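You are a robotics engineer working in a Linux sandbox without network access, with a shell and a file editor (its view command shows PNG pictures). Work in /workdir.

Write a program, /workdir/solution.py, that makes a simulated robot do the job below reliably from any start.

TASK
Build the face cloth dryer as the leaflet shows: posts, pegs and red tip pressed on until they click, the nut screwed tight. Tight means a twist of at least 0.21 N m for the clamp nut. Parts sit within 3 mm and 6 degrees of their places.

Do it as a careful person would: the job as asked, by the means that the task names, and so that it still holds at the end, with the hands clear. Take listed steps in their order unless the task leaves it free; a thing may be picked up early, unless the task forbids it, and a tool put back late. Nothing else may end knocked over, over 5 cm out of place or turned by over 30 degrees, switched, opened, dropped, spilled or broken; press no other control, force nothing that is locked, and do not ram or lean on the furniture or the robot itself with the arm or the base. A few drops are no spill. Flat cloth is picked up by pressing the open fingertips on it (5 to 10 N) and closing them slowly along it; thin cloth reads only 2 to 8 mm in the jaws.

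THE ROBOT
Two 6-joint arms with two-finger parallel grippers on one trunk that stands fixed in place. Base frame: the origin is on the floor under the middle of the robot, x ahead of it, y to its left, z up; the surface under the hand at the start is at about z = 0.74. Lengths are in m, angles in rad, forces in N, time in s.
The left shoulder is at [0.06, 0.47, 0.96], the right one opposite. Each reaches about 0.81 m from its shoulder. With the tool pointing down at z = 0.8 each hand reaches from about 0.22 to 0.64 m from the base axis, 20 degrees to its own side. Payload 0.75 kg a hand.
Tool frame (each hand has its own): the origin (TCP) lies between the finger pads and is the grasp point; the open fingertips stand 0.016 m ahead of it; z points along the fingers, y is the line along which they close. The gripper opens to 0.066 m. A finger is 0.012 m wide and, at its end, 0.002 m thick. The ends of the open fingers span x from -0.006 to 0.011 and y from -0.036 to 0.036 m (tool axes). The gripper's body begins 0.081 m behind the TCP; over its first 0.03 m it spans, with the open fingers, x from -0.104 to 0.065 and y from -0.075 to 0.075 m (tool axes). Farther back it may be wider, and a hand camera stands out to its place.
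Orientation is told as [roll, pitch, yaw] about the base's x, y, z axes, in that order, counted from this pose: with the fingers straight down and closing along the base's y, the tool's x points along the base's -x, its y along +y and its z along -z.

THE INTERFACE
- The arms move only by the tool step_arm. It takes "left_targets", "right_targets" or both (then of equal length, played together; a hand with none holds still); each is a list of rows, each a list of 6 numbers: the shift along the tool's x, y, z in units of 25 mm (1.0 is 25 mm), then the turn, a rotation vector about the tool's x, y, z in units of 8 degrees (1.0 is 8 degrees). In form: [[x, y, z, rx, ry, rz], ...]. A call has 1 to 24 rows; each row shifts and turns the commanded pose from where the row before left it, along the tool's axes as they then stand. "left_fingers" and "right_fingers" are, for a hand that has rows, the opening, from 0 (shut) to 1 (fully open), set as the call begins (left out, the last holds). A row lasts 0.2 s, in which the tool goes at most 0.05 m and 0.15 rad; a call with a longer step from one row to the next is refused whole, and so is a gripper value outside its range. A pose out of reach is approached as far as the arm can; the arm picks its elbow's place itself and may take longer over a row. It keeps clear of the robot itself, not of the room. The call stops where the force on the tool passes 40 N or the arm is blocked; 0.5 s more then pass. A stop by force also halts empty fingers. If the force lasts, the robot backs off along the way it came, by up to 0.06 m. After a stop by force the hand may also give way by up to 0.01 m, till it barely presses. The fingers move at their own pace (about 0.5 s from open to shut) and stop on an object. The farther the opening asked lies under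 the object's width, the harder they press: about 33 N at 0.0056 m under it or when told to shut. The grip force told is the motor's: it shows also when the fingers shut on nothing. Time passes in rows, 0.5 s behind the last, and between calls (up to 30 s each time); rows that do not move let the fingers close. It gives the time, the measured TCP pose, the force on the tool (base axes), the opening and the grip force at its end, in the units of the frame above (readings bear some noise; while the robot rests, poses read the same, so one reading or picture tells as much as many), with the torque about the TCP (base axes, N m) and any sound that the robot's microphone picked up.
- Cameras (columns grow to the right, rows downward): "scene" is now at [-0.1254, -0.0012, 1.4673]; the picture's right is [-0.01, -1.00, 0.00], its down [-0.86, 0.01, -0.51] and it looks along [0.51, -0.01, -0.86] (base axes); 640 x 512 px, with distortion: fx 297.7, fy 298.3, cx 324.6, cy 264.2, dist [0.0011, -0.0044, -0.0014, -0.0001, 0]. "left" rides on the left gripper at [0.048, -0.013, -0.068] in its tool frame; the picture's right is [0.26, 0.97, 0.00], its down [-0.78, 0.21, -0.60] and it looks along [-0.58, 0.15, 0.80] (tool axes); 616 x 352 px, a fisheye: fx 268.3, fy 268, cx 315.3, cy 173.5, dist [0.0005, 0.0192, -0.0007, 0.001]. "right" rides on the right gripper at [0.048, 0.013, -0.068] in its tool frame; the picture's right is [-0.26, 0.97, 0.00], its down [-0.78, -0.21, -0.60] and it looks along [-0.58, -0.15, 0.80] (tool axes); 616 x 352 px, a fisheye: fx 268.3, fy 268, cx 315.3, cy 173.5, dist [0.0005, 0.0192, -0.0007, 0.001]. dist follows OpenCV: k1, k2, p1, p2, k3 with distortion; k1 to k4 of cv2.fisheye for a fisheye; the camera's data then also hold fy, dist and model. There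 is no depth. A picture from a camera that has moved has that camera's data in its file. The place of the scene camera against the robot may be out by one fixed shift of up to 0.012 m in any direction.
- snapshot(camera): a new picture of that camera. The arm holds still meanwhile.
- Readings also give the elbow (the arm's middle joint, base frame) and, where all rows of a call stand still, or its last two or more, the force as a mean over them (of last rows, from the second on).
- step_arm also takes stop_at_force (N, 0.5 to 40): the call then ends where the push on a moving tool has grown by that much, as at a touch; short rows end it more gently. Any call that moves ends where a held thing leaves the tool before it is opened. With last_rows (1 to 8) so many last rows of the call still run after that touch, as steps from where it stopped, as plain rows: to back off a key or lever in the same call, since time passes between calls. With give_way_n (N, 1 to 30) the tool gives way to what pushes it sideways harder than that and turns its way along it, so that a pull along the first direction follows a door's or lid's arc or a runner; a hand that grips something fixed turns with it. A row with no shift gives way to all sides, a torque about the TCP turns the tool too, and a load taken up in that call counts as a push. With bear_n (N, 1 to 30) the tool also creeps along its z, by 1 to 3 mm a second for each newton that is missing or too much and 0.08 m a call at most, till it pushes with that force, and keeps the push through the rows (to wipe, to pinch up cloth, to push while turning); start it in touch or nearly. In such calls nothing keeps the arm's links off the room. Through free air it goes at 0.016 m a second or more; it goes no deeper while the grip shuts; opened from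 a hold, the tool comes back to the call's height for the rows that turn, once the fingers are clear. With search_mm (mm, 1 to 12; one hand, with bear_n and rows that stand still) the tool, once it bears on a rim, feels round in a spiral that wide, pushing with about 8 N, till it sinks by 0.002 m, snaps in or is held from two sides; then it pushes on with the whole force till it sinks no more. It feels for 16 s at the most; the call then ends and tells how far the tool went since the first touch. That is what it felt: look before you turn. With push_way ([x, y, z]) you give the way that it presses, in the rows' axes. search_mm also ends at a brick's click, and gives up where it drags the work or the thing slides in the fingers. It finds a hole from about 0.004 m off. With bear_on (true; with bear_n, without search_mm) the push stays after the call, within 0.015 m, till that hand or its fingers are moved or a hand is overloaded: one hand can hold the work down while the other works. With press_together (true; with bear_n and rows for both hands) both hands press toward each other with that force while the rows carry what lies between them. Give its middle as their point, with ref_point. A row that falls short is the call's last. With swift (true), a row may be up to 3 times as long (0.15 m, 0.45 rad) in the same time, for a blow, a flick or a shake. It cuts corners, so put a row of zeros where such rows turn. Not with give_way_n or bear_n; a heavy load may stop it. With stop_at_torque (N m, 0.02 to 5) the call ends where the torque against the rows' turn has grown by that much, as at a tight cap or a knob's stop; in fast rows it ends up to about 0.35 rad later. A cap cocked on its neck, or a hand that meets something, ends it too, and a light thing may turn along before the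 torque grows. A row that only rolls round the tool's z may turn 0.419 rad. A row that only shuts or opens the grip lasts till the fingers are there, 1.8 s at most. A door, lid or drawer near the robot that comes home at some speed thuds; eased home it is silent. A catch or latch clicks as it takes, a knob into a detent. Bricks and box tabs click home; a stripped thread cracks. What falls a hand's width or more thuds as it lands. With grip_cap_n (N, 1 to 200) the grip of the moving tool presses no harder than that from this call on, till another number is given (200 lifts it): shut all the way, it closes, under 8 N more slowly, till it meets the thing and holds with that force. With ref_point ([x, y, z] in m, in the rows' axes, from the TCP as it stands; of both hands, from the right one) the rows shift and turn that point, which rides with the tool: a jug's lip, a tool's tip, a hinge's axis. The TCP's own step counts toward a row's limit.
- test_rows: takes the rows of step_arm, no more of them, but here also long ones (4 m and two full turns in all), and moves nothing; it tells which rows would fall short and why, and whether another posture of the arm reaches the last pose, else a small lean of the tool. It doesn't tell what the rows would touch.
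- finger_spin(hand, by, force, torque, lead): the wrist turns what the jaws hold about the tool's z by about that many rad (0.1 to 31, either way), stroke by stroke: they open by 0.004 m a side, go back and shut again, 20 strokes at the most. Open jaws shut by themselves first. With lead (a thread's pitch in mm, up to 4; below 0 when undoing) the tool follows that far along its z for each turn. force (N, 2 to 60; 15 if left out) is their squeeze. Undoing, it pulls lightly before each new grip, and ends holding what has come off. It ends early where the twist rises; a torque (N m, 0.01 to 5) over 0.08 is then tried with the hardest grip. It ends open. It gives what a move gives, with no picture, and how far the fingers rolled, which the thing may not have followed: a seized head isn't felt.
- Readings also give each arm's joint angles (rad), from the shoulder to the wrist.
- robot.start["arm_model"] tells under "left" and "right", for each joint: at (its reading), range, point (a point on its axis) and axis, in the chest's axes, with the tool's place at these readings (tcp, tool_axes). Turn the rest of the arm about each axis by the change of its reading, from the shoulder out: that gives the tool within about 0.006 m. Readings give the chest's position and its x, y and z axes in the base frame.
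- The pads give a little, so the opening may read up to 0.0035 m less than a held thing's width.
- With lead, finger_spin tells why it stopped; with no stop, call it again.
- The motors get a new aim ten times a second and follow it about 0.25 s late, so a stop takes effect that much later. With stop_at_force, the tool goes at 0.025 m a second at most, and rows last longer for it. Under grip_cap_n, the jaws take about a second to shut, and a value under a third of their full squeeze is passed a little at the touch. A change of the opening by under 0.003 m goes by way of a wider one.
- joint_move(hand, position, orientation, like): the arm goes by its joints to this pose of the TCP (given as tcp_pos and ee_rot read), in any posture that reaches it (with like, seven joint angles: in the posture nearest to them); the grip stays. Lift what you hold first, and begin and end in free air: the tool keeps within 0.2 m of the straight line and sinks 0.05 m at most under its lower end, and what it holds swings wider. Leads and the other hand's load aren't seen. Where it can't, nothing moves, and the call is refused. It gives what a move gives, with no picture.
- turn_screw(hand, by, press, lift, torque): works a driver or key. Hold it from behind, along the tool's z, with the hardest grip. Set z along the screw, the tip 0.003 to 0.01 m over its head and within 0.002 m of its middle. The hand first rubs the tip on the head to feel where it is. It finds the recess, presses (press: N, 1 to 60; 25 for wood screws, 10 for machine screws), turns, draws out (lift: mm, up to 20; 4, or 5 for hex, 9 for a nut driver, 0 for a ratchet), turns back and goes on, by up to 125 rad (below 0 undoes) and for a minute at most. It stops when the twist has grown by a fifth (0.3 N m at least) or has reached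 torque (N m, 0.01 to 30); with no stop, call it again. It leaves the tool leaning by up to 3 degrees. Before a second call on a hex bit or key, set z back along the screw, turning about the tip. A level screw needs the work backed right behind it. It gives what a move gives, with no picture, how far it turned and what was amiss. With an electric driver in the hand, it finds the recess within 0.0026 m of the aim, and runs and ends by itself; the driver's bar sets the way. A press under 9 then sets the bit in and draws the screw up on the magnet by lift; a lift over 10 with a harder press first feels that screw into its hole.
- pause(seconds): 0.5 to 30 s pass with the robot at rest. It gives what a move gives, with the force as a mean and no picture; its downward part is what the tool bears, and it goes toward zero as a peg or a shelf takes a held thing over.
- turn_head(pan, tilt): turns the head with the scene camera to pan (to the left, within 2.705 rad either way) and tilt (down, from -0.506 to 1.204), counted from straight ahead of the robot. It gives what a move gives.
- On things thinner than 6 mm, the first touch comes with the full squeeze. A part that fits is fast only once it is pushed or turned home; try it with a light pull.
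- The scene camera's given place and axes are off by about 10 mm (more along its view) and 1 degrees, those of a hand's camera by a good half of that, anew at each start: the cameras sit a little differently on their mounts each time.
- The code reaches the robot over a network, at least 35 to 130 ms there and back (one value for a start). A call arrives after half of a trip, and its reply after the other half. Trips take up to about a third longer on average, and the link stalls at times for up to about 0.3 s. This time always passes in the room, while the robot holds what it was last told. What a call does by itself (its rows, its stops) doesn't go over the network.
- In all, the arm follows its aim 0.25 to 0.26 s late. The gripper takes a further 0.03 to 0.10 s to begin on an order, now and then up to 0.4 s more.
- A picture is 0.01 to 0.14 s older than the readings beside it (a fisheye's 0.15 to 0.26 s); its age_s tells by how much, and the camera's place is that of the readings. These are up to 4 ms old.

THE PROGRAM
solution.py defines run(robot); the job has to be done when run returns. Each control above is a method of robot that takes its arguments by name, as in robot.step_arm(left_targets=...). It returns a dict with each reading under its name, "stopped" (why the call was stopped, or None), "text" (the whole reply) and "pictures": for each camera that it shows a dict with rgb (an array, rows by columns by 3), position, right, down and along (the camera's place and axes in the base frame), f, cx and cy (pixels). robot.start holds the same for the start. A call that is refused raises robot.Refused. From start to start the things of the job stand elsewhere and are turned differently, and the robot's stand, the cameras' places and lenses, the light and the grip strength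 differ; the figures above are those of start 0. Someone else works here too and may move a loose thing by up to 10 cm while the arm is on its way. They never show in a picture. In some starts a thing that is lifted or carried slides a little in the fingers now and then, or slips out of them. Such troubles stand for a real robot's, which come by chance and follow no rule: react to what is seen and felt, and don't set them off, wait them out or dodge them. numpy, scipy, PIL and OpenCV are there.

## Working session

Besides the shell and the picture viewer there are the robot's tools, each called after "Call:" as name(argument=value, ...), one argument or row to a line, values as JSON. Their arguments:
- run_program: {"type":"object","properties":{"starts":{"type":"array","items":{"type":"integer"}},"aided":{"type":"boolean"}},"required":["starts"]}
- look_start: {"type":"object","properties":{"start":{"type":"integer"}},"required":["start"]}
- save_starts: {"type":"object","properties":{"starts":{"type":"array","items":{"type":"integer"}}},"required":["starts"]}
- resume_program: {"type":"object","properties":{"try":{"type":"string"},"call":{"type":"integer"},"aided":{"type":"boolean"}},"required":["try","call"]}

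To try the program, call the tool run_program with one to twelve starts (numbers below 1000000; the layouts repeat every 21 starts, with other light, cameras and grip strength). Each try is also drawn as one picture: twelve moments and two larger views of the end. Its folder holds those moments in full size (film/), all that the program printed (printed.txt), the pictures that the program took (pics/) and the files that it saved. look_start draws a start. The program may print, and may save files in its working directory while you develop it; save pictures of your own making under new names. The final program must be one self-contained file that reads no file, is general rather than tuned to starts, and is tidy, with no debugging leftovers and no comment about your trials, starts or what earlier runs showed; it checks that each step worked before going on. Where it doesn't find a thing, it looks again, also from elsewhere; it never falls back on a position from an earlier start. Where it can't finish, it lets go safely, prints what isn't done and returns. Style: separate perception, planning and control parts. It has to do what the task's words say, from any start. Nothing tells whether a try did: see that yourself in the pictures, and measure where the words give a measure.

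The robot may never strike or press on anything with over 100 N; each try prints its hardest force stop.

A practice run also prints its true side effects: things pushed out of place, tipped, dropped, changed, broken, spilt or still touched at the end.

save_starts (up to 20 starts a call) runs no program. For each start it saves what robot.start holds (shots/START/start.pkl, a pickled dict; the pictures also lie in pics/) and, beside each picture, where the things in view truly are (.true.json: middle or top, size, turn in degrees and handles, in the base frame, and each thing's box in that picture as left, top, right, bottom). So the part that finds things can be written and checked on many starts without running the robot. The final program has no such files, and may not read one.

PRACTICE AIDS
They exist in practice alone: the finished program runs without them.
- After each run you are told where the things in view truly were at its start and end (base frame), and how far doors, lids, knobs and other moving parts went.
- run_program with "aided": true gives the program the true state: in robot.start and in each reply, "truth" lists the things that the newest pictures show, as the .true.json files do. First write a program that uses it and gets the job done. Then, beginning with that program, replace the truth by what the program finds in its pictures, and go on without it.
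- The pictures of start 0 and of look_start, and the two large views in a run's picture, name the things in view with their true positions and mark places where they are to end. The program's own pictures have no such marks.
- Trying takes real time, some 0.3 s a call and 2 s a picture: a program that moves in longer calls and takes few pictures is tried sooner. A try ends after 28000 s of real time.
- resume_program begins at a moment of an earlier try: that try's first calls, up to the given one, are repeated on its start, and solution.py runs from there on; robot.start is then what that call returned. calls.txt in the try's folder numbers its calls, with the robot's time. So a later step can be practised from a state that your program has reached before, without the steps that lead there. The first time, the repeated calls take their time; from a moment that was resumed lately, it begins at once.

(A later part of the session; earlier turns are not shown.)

```bash
cd /workdir/src; cat h_planner.py
```

```text
# ======================================================================
# Planning: grasps, routes, places and viewpoints
# ======================================================================

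class Trouble(Exception):
    """A step did not go as planned."""


class World:
    """What is known of the table and of the things on it."""

    def __init__(self, hands):
        self.hands, self.parts = hands, make_parts()
        self.height = 0.74
        self.stand = Body("robot's stand", slab_shape(-300, 190, -700, 700, -300, 0), pose=shift(z=0.85))
        self.table = Body("table", slab_shape(0, 900, 0, 1800, -60, 0))
        self.wall = Body("wall", slab_shape(-700, 900, -200, -30, -100, 900))
        self.neighbour = Body("next table", slab_shape(0, 900, 1270, 1800, 0, 110))
        self.set_table(shift(0.25, -0.59, self.height))
        self.board, self.rack = Body("board", board_shape(), "wood"), Body("rack", rack_shape(), "wood")
        self.leaflet = Body("leaflet", leaflet_shape(), "white")
        self.foot = self.parts["foot"][0]
        self.surveyed = self.foot_placed = False
        self.imagined = []

    def set_table(self, corner):
        """Place the table by its near right corner, with the wall on its right and the next table on its left."""
        self.table.pose = self.wall.pose = self.neighbour.pose = corner
        self.front_edge = corner[0, 3] + corner[0, 1] * (-0.1 - corner[1, 3])

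    def things(self, *without):
        """All that has a known place, but for the robot and the bare table."""
        every = [self.board, self.rack, self.leaflet] + [part for parts in self.parts.values() for part in parts]
        return [body for body in every if body.pose is not None and body not in without]

    def obstacles(self, *without):
        return [self.table, self.stand, self.wall, self.neighbour] + self.imagined + self.things(*without)

    def finished(self, site):
        """The bodies of the dryer as it will stand at this site, by name."""
        bodies = {"foot": [self.foot.moved(frame(self.foot.pose[:3, :3], site))]}
        for name, under, seats in STEPS:
            bodies[name] = [self.parts[name][0].moved(parent.pose @ seat) for parent in bodies[under] for seat in seats]
        return bodies

    @contextmanager
    def imagining(self, dryer, name):
        """Take the dryer as an obstacle, as far as it will be built when the last part of this name is fetched."""
        names = list(dryer)[:list(dryer).index(name) + (len(dryer[name]) > 1)]
        self.imagined = [body for earlier in names for body in dryer[earlier]]
        try:
            yield
        finally:
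            self.imagined = []

    def built(self):
        return [self.foot] + [part for parts in self.parts.values() for part in parts if part.parent]

    def open_steps(self):
        """The leaflet's steps that are not done: the part's name, and the free places for it."""
        steps = []
        for name, under, seats in STEPS:
            places = [(parent, seat) for parent in self.parts[under] for seat in seats if not any(
                part.parent is parent and np.allclose(part.seat[:3, 3], seat[:3, 3], atol=MM) for part in self.parts[name])]
            steps += [(name, places)] if places else []
        return steps

    def loose(self, *without):
        return [body for body in self.things(self.foot, *without) if isinstance(body, Part) and not body.parent]


class Choices:
    """For each grip of a kind, the cheapest way to take it up or to set it down with one hand."""

    def __init__(self, hand, poses, costs, postures, gaps):
        """costs, postures and gaps have a row for each pose of the part and a column for each grip."""
        self.hand, self.which = hand, costs.argmin(0)
        column = np.arange(costs.shape[1])
        self.poses, self.costs = poses[self.which], costs[self.which, column]
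        self.postures, self.gaps = postures[self.which, column], gaps[self.which, column]


class Planner:
    HOVER, LIFT, BACK = 55 * MM, 35 * MM, 35 * MM
    HANDOVER, REGRASP = 0.9, 1.2

    def __init__(self, world, rng):
        self.world, self.rng = world, rng

    def _choices(self, hand, poses, grips, widths, lift, back, rate):
        """Rate all reachable pairs of pose and grip, with the fingers well apart or, failing that, less."""
        tools = (poses[:, None] @ grips).reshape(-1, 4, 4)
        widths = np.tile(widths, len(poses))
        postures, strain = hand.postures(tools, raised(tools, lift), tools @ shift(z=-back))
        live = np.flatnonzero(np.isfinite(strain) & (apply_each(tools, EZ * -0.14)[:, 2] > self.world.height + 0.04))
        live = live[hand.link_room(postures[live], self.world.obstacles(*self.world.loose()), 5 * MM) > 0]
        costs, gaps = np.full(len(tools), np.inf), np.zeros(len(tools))
        for gap, extra in ((Kind.GAP, 0.0), (2.3 * MM, 0.5)):
            cost = strain[live] + extra + rate(tools[live], widths[live], gap)
            better = cost < costs[live]
            costs[live[better]], gaps[live[better]] = cost[better], gap
            live = live[cost > strain[live] + 0.5]
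        shape = (len(poses), len(grips))
        return Choices(hand, poses, costs.reshape(shape), postures.reshape(*shape, 6), gaps.reshape(shape))

    @staticmethod
    def _rate(checks):
        """Add up penalties for lack of room. Each check: tools, openings, obstacles, least and ample room."""
        cost = np.zeros(len(checks[0][0]))
        for tools, openings, obstacles, least, ample, weight in checks:
            live = np.flatnonzero(np.isfinite(cost))
            room = gripper_room(tools[live], openings[live], obstacles, ample)
            cost[live] += np.where(room > least, weight * ramp(room, ample, least) ** 2, np.inf)
        return cost

    def pickings(self, hand, part, pose=None):
        """The ways to pick the part up from where it lies, or from another pose."""
        kind, pose = part.kind, part.pose if pose is None else pose
        loose = self.world.loose(part)
        firm = self.world.obstacles(part, *loose)

        def rate(tools, widths, gap):
            wide = widths + 2 * gap
            return self._rate([(tools, wide, firm, 0.6 * MM, 1.2 * MM, 0.2), (tools, widths, firm, 0.4 * MM, 0.5 * MM, 0),
                               (tools @ shift(z=-5 * MM), wide, firm, 0.6 * MM, 4 * MM, 1),
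                               (tools, wide, loose, -3 * MM, 3 * MM, 3), (tools, widths, loose, -3 * MM, 1 * MM, 2)] +
                              [(trip, wide, firm + loose, -1 * MM, 4 * MM, 1) for trip in
                               (tools @ shift(z=-15 * MM), tools @ shift(z=-30 * MM), raised(tools, 15 * MM))] +
                              [(trip, wide, firm + loose, 4 * MM, 10 * MM, 0.5) for trip in
                               (tools @ shift(z=-self.HOVER), raised(tools, self.LIFT))])

        tools, widths, costs, _ = kind.approaches
        choices = self._choices(hand, pose @ kind.shape.copies, tools, widths, self.LIFT, self.HOVER, rate)
        under_another = kind.cloud.room(raised(pose, 6 * MM)[None], loose, 0.0)[0] < -1.5 * MM
        choices.costs += costs + 2.0 * under_another
        return choices

    def placings(self, hand, part, goals, joining, held=False):
        """The ways to join the part, or to put it down, at any of the goals; for the grip in hand or for all."""
        kind, obstacles = part.kind, self.world.obstacles(part)
        if held:
            grips, widths, flaws = hand.grip[None], np.array([hand.width]), np.array([kind.flaw_of(hand.grip)])
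        else:
            grips, widths, flaws = kind.grips, kind.widths, kind.flaws + 0.5 * kind.weakness
        flaws = flaws if joining else np.zeros(len(grips))
        lift = kind.lift if joining else self.LIFT
        least, ample = (1.5 * MM, 6 * MM) if joining else (-1 * MM, 0)

        def rate(tools, widths, gap):
            wide = widths + 2 * gap
            return self._rate([(tools, wide, obstacles, least, ample, 0.6)] +
                              [(trip, wide, obstacles, 2 * MM, 6 * MM, 0.4) for trip in
                               (tools @ shift(z=-15 * MM), raised(tools, lift / 2))] +
                              [(trip, wide, obstacles, 4 * MM, 10 * MM, 0.4) for trip in
                               (tools @ shift(z=-self.BACK), raised(tools, lift))])

        poses = (np.array(goals)[:, None] @ kind.shape.copies).reshape(-1, 4, 4)
        usable = np.where(np.isfinite(flaws)[:, None, None], grips, np.nan)
        choices = self._choices(hand, poses, usable, widths, lift, self.BACK, rate)
        choices.costs += flaws
        choices.which //= len(kind.shape.copies)
        return choices

    @staticmethod
    def partners(kind, grip, width):
        """For each grip of the kind, the cost of sharing the part with this one, and the best copy of it."""
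        grips = (kind.shape.copies[:, None] @ kind.grips).reshape(-1, 4, 4)
        wide = np.tile(kind.widths + 2 * kind.GAP, len(kind.shape.copies))
        cost = np.where(grips[:, :3, 2] @ grip[:3, 2] < 0.5, 0.0, np.inf)
        for mine, theirs in ((0, 0), (0, 0.025), (0.025, 0)):
            live = np.flatnonzero(np.isfinite(cost))
            room = gripper_room(grips[live] @ shift(z=-theirs), wide[live],
                                gripper_bodies(grip @ shift(z=-mine), width + 2 * kind.GAP), 12 * MM)
            cost[live] = np.maximum(cost[live], np.where(room > 4 * MM, 0.6 * ramp(room, 12 * MM, 4 * MM), np.inf))
        cost = cost.reshape(-1, len(kind.grips))
        return cost.min(0), cost.argmin(0)

    def prospects(self, part, goals):
        """For each hand and grip, the cost of joining the part with at most 0, 1 and 2 handovers on the way."""
        kind, hands = part.kind, self.world.hands
        levels = [{hand: self.placings(hand, part, goals, joining=True).costs for hand in hands}]
        for _ in range(0 if kind.stands else 2):
            level = {hand: costs.copy() for hand, costs in levels[-1].items()}
            for hand in hands:
                onward = levels[-1][hand.other] + kind.weakness
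                for i in varied(kind.grips, onward, 14):
                    if i not in kind.partners:
                        kind.partners[i] = self.partners(kind, kind.grips[i], kind.widths[i])[0]
                    np.minimum(level[hand], self.HANDOVER + kind.partners[i] + onward[i], out=level[hand])
            levels.append(level)
        return levels

    def best_pick(self, parts, onward, poses=None):
        """Of all parts, hands and grips the cheapest, counting the way onward: cost, part, choices, grip."""
        options = [(np.inf, None, None, None)]
        for part, pose in zip(parts, poses or [None] * len(parts)):
            for hand in self.world.hands:
                if np.isfinite(onward[hand]).any():
                    choices = self.pickings(hand, part, pose)
                    total = choices.costs + onward[hand][part.kind.approaches[3]] + part.failures * self.rng.random(len(choices.costs)) * 0.5
                    options.append((total.min() + 0.3 * part.failures, part, choices, total.argmin()))
        return min(options, key=lambda option: option[0])

    def spots(self, part, rate, keep_off=()):
        """For one free place after another, best first by their rating, the poses in which the part may rest there."""
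        world, shape, cloud = self.world, part.shape, part.kind.cloud
        boards = [world.board, world.rack]
        others = world.things(part, *boards) + list(keep_off)
        places = grid([world.front_edge + 0.03, world.table.pose[1, 3] + 0.07, 0], [0.72, 0.6, 0], 0.012).reshape(-1, 3)
        places[:, 2] = ground_at(places, boards, world.height)
        room = np.min([body.shape.distance(apply(inv(body.pose), places + EZ * height))
                       for body in others for height in (4 * MM, 12 * MM)], 0)
        score = np.where(room > 0.02, rate(places) + 0.5 * ramp(room - shape.radius, 0.045, 0), np.inf)
        corners = np.vstack(shape.corners) - shape.middle
        lying = shape.rests[:1] if part.kind.stands else shape.rests[1:3]
        turns = [rz(yaw) @ R for R in lying for yaw in np.arange(0, 360, 30 if shape.symmetry == 1 else 360) * DEG]
        rests = np.array([frame(R, -EZ * (corners @ R[2]).min()) for R in turns])
        outlines = corners @ rests[:, :3, :3].transpose(0, 2, 1) * (1 + 8 * MM / shape.radius)
        for i in np.argsort(score)[:np.isfinite(score).sum()]:
            if np.isfinite(score[i]):
                around = places[i] + outlines
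                level = (ground_at(around, boards, world.height) == places[i, 2]) & (around[..., 0] > world.front_edge + 0.01)
                poses = shift(*places[i]) @ rests[level.all(1)] @ shift(*-shape.middle)
                poses = poses[cloud.room(raised(poses, 8 * MM), boards, 8 * MM) > 7 * MM]
                poses = poses[cloud.room(poses, others, 15 * MM) > 14 * MM]
                if len(poses):
                    score[np.linalg.norm(places - places[i], axis=1) < 0.04] = np.inf
                    yield list(poses)

    def best_move(self, part, poses):
        """The cheapest way for one hand to take the part to one of these poses: cost, choices, grip."""
        ends = {hand: self.placings(hand, part, poses, joining=False).costs for hand in self.world.hands}
        imagined, self.world.imagined = self.world.imagined, []
        cost, _, choices, i = self.best_pick([part], ends)
        self.world.imagined = imagined
        return cost, choices, i

    def ferry_spots(self, part, onward):
        """Free places, best first, from which a hand can take the part onward; and what that costs."""
        receiver = min(onward, key=lambda hand: onward[hand].min())
        near_part = np.linalg.norm((part.middle - receiver.shoulder)[:2]) < 0.7

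        def rate(places):
            far = [np.linalg.norm((places - hand.shoulder)[:, :2], axis=1) for hand in (receiver, receiver.other)]
            return 3 * ramp(far[0], 0.48, 0.75) ** 2 + (0.2 if near_part else 2) * ramp(far[1], 0.5, 0.75) ** 2

        spots = list(islice(self.spots(part, rate), 8))
        costs = [self.best_pick([part], onward, poses[:1])[0] for poses in spots]
        return [(costs[i], spots[i]) for i in np.argsort(costs) if np.isfinite(costs[i])]

    def meeting(self, giver, grip, count=8000):
        """Postures of both hands for a handover to this grip, or None."""
        world, taker, part = self.world, giver.other, giver.load
        poses = np.tile(np.eye(4), (count, 1, 1))
        poses[:, :3, :3] = Rotation.random(count, self.rng).as_matrix()
        poses[:, :3, 3] = self.rng.uniform([world.front_edge + 0.1, -0.25, world.height + 0.1],
                                           [world.front_edge + 0.28, 0.25, world.height + 0.45], (count, 3))
        poses = poses @ shift(*-part.shape.middle)
        mine, theirs = poses @ giver.grip, poses @ grip
        (given, cost), (taken, strain) = (hand.postures(tools, tools @ shift(z=-self.HOVER))
                                          for hand, tools in ((giver, mine), (taker, theirs)))
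        cost = cost + strain + 1.5 * poses[:, 2, 3] + 0.05 * np.abs(given - giver.joints).max(1)
        best = np.argsort(np.nan_to_num(cost, nan=np.inf))[:min(300, np.isfinite(cost).sum())]
        obstacles = world.obstacles(part)
        for hand, q in ((giver, given), (taker, taken)):
            best = best[hand.room(q[best], obstacles, 31 * MM) > 30 * MM]
        for i in best:
            if min(giver.link_room(given[i], taker.bodies(taken[i]), 0.02)[0],
                   taker.link_room(taken[i], giver.bodies(given[i]), 0.02)[0]) > 0.01:
                return given[i], taken[i]
        return None

    def views(self, hand, targets, distances, elevations, obstacles, margin):
        """Random free postures, one try for each target, from which the camera looks at it; and their strain."""
        count, mount = len(targets), hand.rig.mount
        bearing = np.arctan2(*(targets - hand.shoulder)[:, 1::-1].T)
        angles = self.rng.uniform([-1.3, -1.7, -np.pi], [1.3, 0.5, np.pi], (count, 3)) + bearing[:, None] * EX
        tools = np.tile(np.eye(4), (count, 1, 1))
        tools[:, :3, :3] = Rotation.from_euler("ZYZ", angles + [0, np.pi, 0]).as_matrix()
        sight = tools[:, :3, :3] @ mount[:3, :3] @ unit([0, -0.2, 1])
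        eyes = targets - sight * self.rng.uniform(*distances, (count, 1))
        tools[:, :3, 3] = eyes - tools[:, :3, :3] @ mount[:3, 3]
        steep = np.arcsin(-sight[:, 2]) / DEG
        postures, strain = hand.postures(tools[(steep > elevations[0]) & (steep < elevations[1])])
        postures, strain = postures[np.isfinite(strain)], strain[np.isfinite(strain)]
        free = hand.room(postures, obstacles, margin + MM) > margin
        return postures[free], strain[free]

    def best_view(self, hand, points, blockers, obstacles, elevations=(15, 60), unlike=()):
        """A posture from which the camera sees most of these points, across the sights from other eyes; or None."""
        middle = points.mean(0)
        near = 0.1 + np.ptp(points, axis=0).max() / 3
        postures, strain = self.views(hand, np.tile(middle, (1200, 1)), (near, near + 0.1), elevations, obstacles, 22 * MM)
        eyes = (hand.tools(postures) @ hand.rig.mount)[:, :3, 3]
        cost = 0.4 * strain + 0.12 * np.abs(postures - hand.joints).max(1) + 4 * np.linalg.norm(eyes - middle, axis=1)
        for eye in unlike:
            cost += 0.8 * (unit(eyes - middle) @ unit(eye - middle)) ** 2
        best = np.argsort(cost)[:40]
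        hidden = np.array([hidden_share(points, eyes[i], blockers) for i in best])
        return postures[best[np.argmin(cost[best] + 2 * hidden)]] if len(best) else None

    def survey_views(self, hands, lenses, cells, count, obstacles):
        """For each hand a round of varied postures; together they see each cell from several sides."""
        options = []
        for hand in hands:
            targets = cells[self.rng.integers(len(cells), size=1500)]
            postures, strain = self.views(hand, targets, (0.2, 0.33), (42, 80), obstacles, 30 * MM)
            for q, cost, camera in list(zip(postures, strain, hand.tools(postures) @ hand.rig.mount))[:250]:
                seen, lens = apply(inv(camera), cells), lenses[hand]
                sharp = np.minimum(1, (0.26 / np.linalg.norm(seen, axis=1)) ** 2.5)
                options.append((hand, q, cost, camera, lens.lookup(lens.clear, lens.pixels(seen)) * sharp))
        rounds, covering = {hand: [] for hand in hands}, np.zeros(len(cells))
        if not options:
            return rounds
        sights, turns = np.array([o[4] for o in options]), np.array([o[3][:3, :3] for o in options])
        appeal = np.exp(-0.4 * np.array([o[2] for o in options]))
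        for _ in range(count):
            best = np.argmax(appeal * (np.exp(-covering / 1.5) * (1 - np.exp(-sights / 1.5))).sum(1))
            hand, q = options[best][:2]
            rounds[hand].append(q)
            covering += sights[best]
            alike = ramp((turns * turns[best]).sum((1, 2)), 1.8, 3)
            appeal *= np.where([o[0] is hand for o in options], 0.9 - 0.45 * alike, 1)
        return {hand: shortest_round(hand.joints, postures) for hand, postures in rounds.items()}

    def foot_site(self):
        """Where the foot should stand: one hand must reach straight down onto the nut, and the other come near."""
        world = self.world
        left, right = world.board.middle[1], world.rack.middle[1]
        places = grid([world.front_edge + 0.07, right, 0], [0.65, left, 0], 2 * MM).reshape(-1, 3) + EZ * world.height
        places = np.vstack([places, world.foot.pose[:3, 3]])
        reach = np.sort([np.linalg.norm((places - hand.shoulder)[:, :2], axis=1) for hand in world.hands], 0)
        cost = 12 * np.maximum(reach[0] - 0.475, 0) + 100 * np.maximum(reach[0] - 0.495, 0) + 2 * reach[1] - 0.7 * (places[:, 1] > 0)
        cost += 20 * np.maximum(world.front_edge + 0.09 - places[:, 0], 0)
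        for board in (world.board, world.rack):
            beside = np.abs(apply(inv(board.pose), places) - board.shape.middle) - (board.shape.high - board.shape.middle)
            cost += np.where(np.linalg.norm(np.maximum(beside[:, :2], 0), axis=1) > 0.09, 0, 50)
        cost[-1] -= 0.3
        return places[cost.argmin()]


def varied(grips, costs, count):
    """The indices of some cheap grips that differ from each other."""
    costs, chosen = costs.copy(), []
    while len(chosen) < count and np.isfinite(costs.min()):
        i = costs.argmin()
        chosen.append(i)
        apart = np.linalg.norm(grips[:, :3, 2] - grips[i, :3, 2], axis=1) + np.linalg.norm(grips[:, :3, 3] - grips[i, :3, 3], axis=1) / 0.04
        costs += 0.3 * ramp(apart, 0.9, 0.2)
        costs[i] = np.inf
    return chosen


def shortest_round(start, postures):
    """The postures in an order that keeps the way from the start short."""
    ordered, left = [start], list(postures)
    while left:
        ordered.append(left.pop(int(np.argmin([np.abs(q - ordered[-1]).max() for q in left]))))
    return ordered[1:]


def hidden_share(points, eye, blockers):
    hidden = np.zeros(len(points), bool)
    for body in blockers:
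        back = inv(body.pose)
        hidden |= body.shape.hides(apply(back, points), apply(back, eye))
    return hidden.mean()
```

```bash
cd /workdir/src; cat i_control.py j_scout.py
```

```text
# ======================================================================
# Control: moving the arms and the fingers
# ======================================================================

UPRIGHT = np.diag([-1.0, 1, -1])
CAMERA_PLACE = np.array([47.55, 12.6, -67.8]) * MM


def mirror(side):
    """The signs that turn the joint readings of an arm into its chain's angles."""
    return np.array([-1, 1, 1, -1, 1, -1]) if side == "left" else np.ones(6)


def tool_read(reading, side):
    turn = Rotation.from_euler("xyz", reading[side + "_ee_rot"]).as_matrix()
    return frame(turn @ UPRIGHT, reading[side + "_tcp_pos"])


def make_hands(start):
    hands = []
    for side, sign in (("left", -1), ("right", 1)):
        chain = Chain(np.add(start["chest position"], start["arm_model"][side]["point"][1]))
        mount = inv(tool_read(start, side)) @ camera_frame(start["pictures"][side])
        mount[:3, 3] = CAMERA_PLACE * [1, sign, 1]
        hands.append(Hand(side, Rig(mount, chain)))
    hands[0].other, hands[1].other = hands[1], hands[0]
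    return hands


class Servo:
    """Drives one arm. Its joints are springs, and trail their aims by an amount that depends on their last move."""

    ROW_SHIFT, ROW_TURN = 0.044, 0.135
    STIFFNESS = np.array([73, 250, 230, 57, 100, 13.5])
    STRAIGHT_WRIST = 0.13

    def __init__(self, link, hand):
        self.link, self.hand, self.chain = link, hand, hand.rig.chain
        self.forget_aim()

    def usual_trail(self, q):
        """Aim less reading, for joints that go down (first row) and up (second row)."""
        reach = np.linalg.norm((self.chain.links(q)[1][0] - self.chain.shoulder)[:2])
        return np.array([[-1, -58 * reach, -18, -3, -2, -1], [2, -3, 0, 3, 2, 2]]) * 1e-3

    def forget_aim(self):
        """After a stop, the robot has set an aim of its own."""
        self.trail = self.usual_trail(self.hand.joints)
        self.aim, self.aim_known = self.hand.joints + self.trail.mean(0), False

    def _jump(self, aim):
        """Set the aim by a move of the joints; False if that is refused."""
        T = self.chain.tool(aim)
        try:
            reply = self.link.call("joint_move", hand=self.hand.name, position=T[:3, 3].tolist(),
                                   orientation=Rotation.from_matrix(T[:3, :3] @ UPRIGHT).as_euler("xyz").tolist(),
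                                   like=np.insert(aim * mirror(self.hand.name), 2, 0).tolist())
        except self.link.robot.Refused:
            return False
        self.aim, self.aim_known = aim, True
        if reply["stopped"]:
            self.forget_aim()
        self.link.check_loads()
        return self.aim_known

    def _step(self, rows, opening=None, **options):
        """Tell why the rows were not all played, if so."""
        side = self.hand.name
        if opening is not None:
            options[side + "_fingers"] = float(np.clip(opening / WIDE_OPEN, 0, 1))
        reply = self.link.call("step_arm", **{side + "_targets": np.asarray(rows, float).tolist()}, **options)
        stopped = reply["stopped"] or ("out of reach" if "out of reach" in reply["text"] else None)
        if stopped:
            self.forget_aim()
        self.link.check_loads()
        return stopped

    def _play(self, aims, opening=None, **options):
        """Lead the aim through these postures in rows that are short enough; tell why it stopped, if it did."""
        poses = [self.chain.tool(self.aim)]
        for start, end in zip([self.aim] + list(aims), aims):
            for count in range(int(np.abs(end - start).max() / 0.2) + 1, 200):
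                way = self.chain.links(np.linspace(start, end, count + 1))[2]
                steps = np.array([offset(a, b) for a, b in zip(way[1:], way)])
                if (np.linalg.norm(steps.reshape(-1, 2, 3), axis=2) < [self.ROW_SHIFT, self.ROW_TURN]).all():
                    break
            poses += list(way[1:])
        steps = [inv(a) @ b for a, b in zip(poses, poses[1:])]
        rows = [np.r_[step[:3, 3] / 0.025, rotvec(step[:3, :3]) / (8 * DEG)] for step in steps]
        self.aim = aims[-1]
        for first in range(0, len(rows), 24):
            stopped = self._step(rows[first:first + 24], None if first else opening, **options)
            if stopped:
                return stopped
        return None

    def _glide(self, aim, opening):
        """Lead the aim straight to a posture; by the joints while the wrist is too straight for rows."""
        start, way = self.aim, aim - self.aim
        enter, leave = np.sort((np.array([-1, 1]) * self.STRAIGHT_WRIST - start[4]) / (way[4] or 1e-9)).clip(0, 1)
        if enter == leave:
            return self._play([aim] * 2, opening)
        stopped = self._play([start + enter * way], opening) if enter or opening is not None else None
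        for share in np.linspace(enter, leave, int((leave - enter) * np.abs(way).max() / 0.5) + 2)[1:]:
            if not stopped and not self._jump(start + share * way):
                stopped = self._play([start + share * way]) if self.aim_known else "a move of the joints failed"
        return stopped or (self._play([aim] * 2) if leave < 1 else None)

    def follow(self, path, opening=None):
        """Go along a path of postures through free air; tell why it stopped, if it did."""
        if not self.aim_known:
            self._jump(self.aim)
        for before, q in zip([self.hand.joints] + path, path):
            self.trail = self.usual_trail(q)
            stopped, opening = self._glide(q + np.where(q > before, self.trail[1], self.trail[0]), opening), None
            if stopped:
                return stopped
        return None

    def _postures(self, tools):
        postures = [self.hand.joints]
        for tool in tools:
            postures.append(self.hand.nearest(tool, postures[-1]))
        if not (np.isfinite(postures).all() and (postures[-1] > Chain.LOW).all() and (postures[-1] < Chain.HIGH).all()):
            raise Trouble(f"the {self.hand.name} arm cannot reach there")
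        return postures[1:]

    def line(self, goal, step=0.012, opening=None, learn=True):
        """Move the tool straight to a frame; tell why it stopped, if it did."""
        hand = self.hand
        twist = offset(goal, hand.tool)
        count = int(max(np.linalg.norm(twist[:3]) / step, np.linalg.norm(twist[3:]) / 0.1)) + 1
        postures = self._postures([nudge(hand.tool, twist * i / count) for i in range(1, count + 1)])
        way = postures[-1] - hand.joints
        rising, moving = (way > 0).astype(int), np.abs(way) > 0.8e-3
        held_back = np.clip(self.aim - hand.joints, *self.trail) + hand.joints - postures[-1]
        trail = np.where(moving, self.trail[rising, range(6)], held_back)
        stopped = self._play([q + trail for q in postures + postures[-1:]], opening)
        if learn and not stopped:
            self.trail[rising, range(6)] += moving * np.clip(0.7 * (postures[-1] - hand.joints), -0.02, 0.02)
        return stopped

    def settle(self, goal, tolerance, tries=3, point=FINGERTIP):
        """Correct until a point of the tool is where the goal puts it; tolerance along x, y and z of the base."""
        for _ in range(tries):
            miss = apply(goal, point) - apply(self.hand.tool, point)
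            if np.linalg.norm(miss / tolerance) < 1 and np.linalg.norm(offset(goal, self.hand.tool)[3:]) < 1 * DEG:
                break
            if self.line(goal):
                raise Trouble(f"the {self.hand.name} hand is blocked")

    def press(self, point, forces, tools=None):
        """Push through a point with one force after another, by aiming past these tool frames or the present one."""
        tools = [self.hand.tool] * len(forces) if tools is None else tools
        self.trail, aims = self.usual_trail(self.hand.joints), []
        for q, tool, force in zip(self._postures(tools), tools, forces):
            torques = self.chain.jacobian(q).T @ np.r_[force, np.cross(point - tool[:3, 3], force)]
            aims.append(q + self.trail.mean(0) + torques / self.STIFFNESS)
        return self._play(aims)

    def relax(self):
        """Take the strain out of an arm that is held by what it grips or touches."""
        self.press(np.zeros(3), np.zeros((2, 3)))

    def fingers(self, opening):
        self._step(np.zeros((1, 6)), opening)

    def spin(self, **arguments):
        """Turn what the fingers hold, stroke by stroke; give the robot's report."""
        reply = self.link.call("finger_spin", hand=self.hand.name, **arguments)
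        self.forget_aim()
        self._jump(self.aim)
        return reply["text"]


class Link:
    """Passes calls to the robot and keeps the hands' state in step with its readings.

    The tool's reading is steadier than those of the joints, but has a constant bias, which the
    camera's place that comes with a picture is free of.
    """

    def __init__(self, robot, hands):
        self.robot, self.hands, self.reading = robot, hands, robot.start
        self.clicks = 0
        self.biases = {hand: [] for hand in hands}
        for hand in hands:
            self._learn_bias(hand, robot.start["pictures"][hand.name])

    def _update(self, hand, tool):
        angles = np.delete(self.reading[hand.name + "_joint angles"], 2) * mirror(hand.name)
        exact = hand.rig.chain.nearest(tool, angles)
        hand.joints = exact if np.isfinite(exact).all() else angles
        hand.opening = self.reading[hand.name + "_opening"]
        if hand.load:
            hand.load.pose = hand.tool @ inv(hand.grip)

    def _learn_bias(self, hand, data):
        tool = camera_frame(data) @ inv(hand.rig.nominal_mount)
        self.biases[hand].append((tool_read(self.reading, hand.name) - tool)[:3, 3])
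        self._update(hand, tool)

    def call(self, control, **arguments):
        self.reading = reply = getattr(self.robot, control)(**arguments)
        self.clicks += any(sound in str(reply.get("heard")) for sound in ("snap", "click"))
        note("     ", control, extra(reply)) if extra(reply) else None
        for hand in self.hands:
            self._update(hand, shift(*-np.median(self.biases[hand], 0)) @ tool_read(reply, hand.name))
        return reply

    def check_loads(self):
        for hand in self.hands:
            if hand.load and hand.opening < hand.width - 6 * MM:
                part, hand.load = hand.load, None
                part.lose()
                raise Trouble(f"the {part.name} slipped out of the {hand.name} hand")

    def picture(self, hand):
        data = self.robot.snapshot(camera=hand.name)["pictures"][hand.name]
        self._learn_bias(hand, data)
        return Picture(data, hand.rig, hand.joints, hand.opening, hand.other.bodies())

    def scene_picture(self, pan, tilt):
        self.call("turn_head", pan=pan, tilt=tilt)
        data = self.robot.snapshot(camera="scene")["pictures"]["scene"]
        return Picture(data, Rig(camera_frame(data)))


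class Mover:
    """Takes the arms through free air, round the things and round each other."""

    def __init__(self, link, world, rng):
        self.world, self.rng = world, rng
        self.servos = {hand: Servo(link, hand) for hand in world.hands}

    def _plan(self, hand, goal, opening, obstacles, may_send_away):
        """A free path, and whether the fingers may take their opening at once."""
        present, path = hand.opening, None
        at_once = opening is not None and (opening < present or hand.room(hand.joints[None], obstacles, 0.04)[0] > 0.03)
        for last_try in (not may_send_away, True):
            hand.opening = max(opening, present) if at_once else present
            if last_try or hand.room(goal[None], hand.other.bodies())[0] > 15 * MM:
                path = find_path(hand, goal, obstacles + hand.other.bodies(), self.world.front_edge, self.rng)
            hand.opening = present
            if path:
                return path, at_once
            if last_try:
                raise Trouble(f"there is no free way for the {hand.name} arm")
            self.rest(hand.other)

    def travel(self, hand, goal, opening=None, also_avoid=(), may_send_away=True):
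        for _ in range(3):
            path, at_once = self._plan(hand, goal, opening, self.world.obstacles(hand.load) + list(also_avoid), may_send_away)
            stopped = self.servos[hand].follow(path, opening if at_once else None)
            if not stopped:
                if opening is not None and not at_once:
                    self.servos[hand].fingers(opening)
                return
        raise Trouble(f"the {hand.name} arm stopped on its way: {stopped}")

    def rest(self, hand):
        if np.abs(hand.joints - hand.rest).max() > 0.1:
            self.travel(hand, hand.rest, may_send_away=False)

    def make_room(self, hand, postures):
        """Send the other arm to rest if it is near any of these postures."""
        if hand.room(np.array(postures), hand.other.bodies()).min() < 25 * MM:
            self.rest(hand.other)


# ======================================================================
# Looking: taking pictures where they are needed, and keeping the world up to date
# ======================================================================

def held_doubt(hand):
    """How far a held part may lie from where it is thought to: it can slide on the pads and turn between them."""
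    tool = hand.tool
    to_middle = about_origin(apply(tool, FINGERTIP) - hand.load.middle)
    return to_middle @ spread([3, 1, 3], [4, 8, 2.5], tool[:3, :3]) @ to_middle.T


class Scout:
    SURE, PLAIN = 0.45, 0.62

    def __init__(self, link, world, planner, mover, rng):
        self.link, self.world, self.planner, self.mover, self.rng = link, world, planner, mover, rng
        self.lenses = {hand: Picture(link.robot.start["pictures"][hand.name], hand.rig, hand.joints, WIDE_OPEN)
                       for hand in world.hands}

    def _layer(self, height):
        """An obstacle that stands for all that may lie on the table unseen."""
        return Body("unseen", slab_shape(0, 700, 0, 1500, -20, height), pose=self.world.table.pose)

    def _corners(self):
        world = self.world
        return (np.array([world.front_edge - 0.01, world.table.pose[1, 3] + 0.02]),
                np.array([world.rack.middle[0] + 0.27, world.board.middle[1] + 0.3]))

    def survey(self):
        """Find the boards, learn the errors of both arms and their cameras, and find every part."""
        world = self.world
        for hand in world.hands:
            self.mover.travel(hand, hand.rest, WIDE_OPEN, [self._layer(150)], may_send_away=False)
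        overview = self._find_furniture()
        pictures = self._tour(*self._corners(), 16)
        self._calibrate(pictures, overview)
        self._find(pictures, *self._corners())
        every = [body for body in world.things(world.leaflet) if body.colour]
        Fit(pictures, {body: spread(3, 5) if isinstance(body, Part) else spread([3, 3, 0.3], [0.1, 0.1, 1]) for body in every},
            world.things(*every), rigs=[hand.rig for hand in world.hands]).run((), (2, 1.5, 1.2))
        self.search_missing()

    def _find_furniture(self):
        world = self.world
        for pan, tilt in ((-0.1, 0.95), (-0.1, 0.8), (0.1, 1.05)):
            picture = self.link.scene_picture(pan, tilt)
            balance_white(picture.rig, [picture], world.height)
            middles = find_boards(picture, world.height)
            if not middles:
                continue
            for body, middle in zip((world.board, world.rack), middles):
                body.pose = middle @ shift(*-body.shape.middle[:2])
            Fit([picture], {body: spread([12, 12, 0.5], [0.1, 0.1, 2]) for body in (world.board, world.rack)},
                steady=True).run((8, 5, 3), (2, 1.5))
            world.leaflet.pose = find_leaflet(picture, world.leaflet.shape, world.height, world.rack.pose)
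            corner = self._table_corner([picture])
            if corner is not None and world.leaflet.pose is not None:
                world.set_table(corner @ shift(y=15 * MM))
                self._expect_posts()
                return picture
        raise Trouble("the table and its two boards are not to be seen")

    def _table_corner(self, pictures):
        """The frame at the table's near right corner, or None."""
        x, y, z = *self.world.rack.pose[:2, 3], self.world.height
        front = find_table_edge(pictures, shift(x - 0.08, y, z), (-0.3, 0.6))
        side = find_table_edge(pictures, frame(rz(np.pi / 2), (x, y - 0.42, z)), (-0.4, 0.04))
        return None if front is None or side is None else front @ shift(y=apply(inv(front), side[:3, 3])[1])

    def _expect_posts(self):
        for name, y in (("short post", 0.0), ("threaded post", -60 * MM)):
            self.world.parts[name][0].pose = self.world.board.pose @ frame(rz(np.pi / 2), (0, y, 0))

    def _tour(self, low, high, count):
        """Pictures of a stretch of the table, from the hands that hold nothing."""
        world, unseen = self.world, [self._layer(55)]
        hands = [hand for hand in world.hands if not hand.load]
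        cells = grid([*low, world.height], [*high, world.height], max(np.max(high - low) / 45, 0.01)).reshape(-1, 3)
        pictures = []
        for hand, postures in self.planner.survey_views(hands, self.lenses, cells, count, world.obstacles() + unseen).items():
            for q in postures:
                try:
                    self.mover.make_room(hand, [q])
                    self.mover.travel(hand, q, WIDE_OPEN, unseen)
                    pictures.append(self.link.picture(hand))
                except Trouble as trouble:
                    print("a view is left out:", trouble)
            if postures:
                self.mover.rest(hand)
        return pictures

    def _calibrate(self, pictures, overview):
        """Fit the rigs to the fingers and the boards, then the other fixed things to the pictures."""
        world, rigs = self.world, [hand.rig for hand in self.world.hands]
        for rig in rigs:
            own = [picture for picture in pictures if picture.rig is rig]
            balance_white(rig, own, world.height)
            Fit(own[:4], {}, rigs=[rig], steady=True).run((40, 25, 15, 8), (4, 3, 2))
            for picture in own:
                picture.refresh()
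            balance_white(rig, own, world.height)
        boards = {body: spread([15, 15, 0.3], [0.1, 0.1, 2]) for body in (world.board, world.rack)}
        Fit(pictures, boards, rigs=rigs).run((50, 35, 20, 12, 8, 5), (4, 3, 2, 1.5, 1.2))
        Fit(pictures, {world.leaflet: spread([20, 20, 0.5], [0.1, 0.1, 3])}, steady=True).run((25, 15, 8, 4), (3, 2))
        Fit([overview], {body: spread(0.1, 0.01) for body in boards}, rigs=[overview.rig], steady=True).run((12, 8, 5, 3), (2, 1.5))
        corner = self._table_corner(pictures + [overview])
        if corner is not None:
            world.set_table(corner)
        self._expect_posts()
        for name in ("short post", "threaded post"):
            post = world.parts[name][0]
            Fit(best_pictures(pictures, post, 5), {post: spread([1.5, 1.5, 0.7], [1, 1, 2])}, world.things(post)).run()
        for lens in self.lenses.values():
            lens.refresh()

    def _find(self, pictures, low, high):
        """Look for all parts that have no known place."""
        world = self.world
        finder = Finder(pictures, world.things(), world.height, self.rng)
        for name in ("foot", "dish", "hub", "cover", "coupler", "red tip", "nut", "peg", "arm"):
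            missing = [part for part in world.parts[name] if part.pose is None]
            if missing:
                near = np.maximum(low, [world.front_edge + 0.01, -9]) if missing[0].colour == "dark" else low
                finder.find(missing, near, high, upright=missing[0].kind.stands)

    def missing(self):
        return [part for parts in self.world.parts.values() for part in parts if part.pose is None]

    def search_missing(self):
        """Look for lost parts round where they were last seen, then all over the table, from new viewpoints each time."""
        low, high = self._corners()
        stretches = [(np.maximum(low, part.last_seen[:2] - 0.14), np.minimum(high, part.last_seen[:2] + 0.14), 5)
                     for part in self.missing() if part.last_seen is not None]
        for low, high, count in stretches + [(low, high, 12)] * 2:
            if self.missing() and (high > low).all():
                note(" search", [part.name for part in self.missing()], low, high)
                self._find(self._tour(low, high, count), low, high)

    def measure(self, pictures, doubts, anchor=0):
        """Fit bodies to the pictures, exactly so in one picture's frame; tell how well each is confirmed."""
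        world = self.world
        Fit(pictures, doubts, world.things(*doubts), anchor=pictures[anchor], jitter=7).lock_on(self.rng).run((), (1.5, 1.2, 1.2))
        for body in doubts:
            if body.shape.spine is not None and not body.parent:
                Judge(pictures, body, world.things()).reconsider(body)
        return [support(pictures, body, world.things(body))[0] for body in doubts]

    def watch(self, hand, points, acting, postures):
        """Bring a hand to where it sees these points, clear of the acting hand in all those postures."""
        world = self.world
        sweep = [body for q in postures for body in acting.bodies(q)]
        blockers = acting.bodies(postures[0]) + [body for body in world.things(acting.load) if body.middle[2] > 0.8]
        eye = (acting.rig.tool(postures[0]) @ acting.rig.mount)[:3, 3]
        q = self.planner.best_view(hand, points, blockers, world.obstacles() + sweep, (10, 55), [eye])
        try:
            if q is not None:
                self.mover.travel(hand, q, WIDE_OPEN, may_send_away=False)
        except Trouble:
            return False
        return q is not None
```

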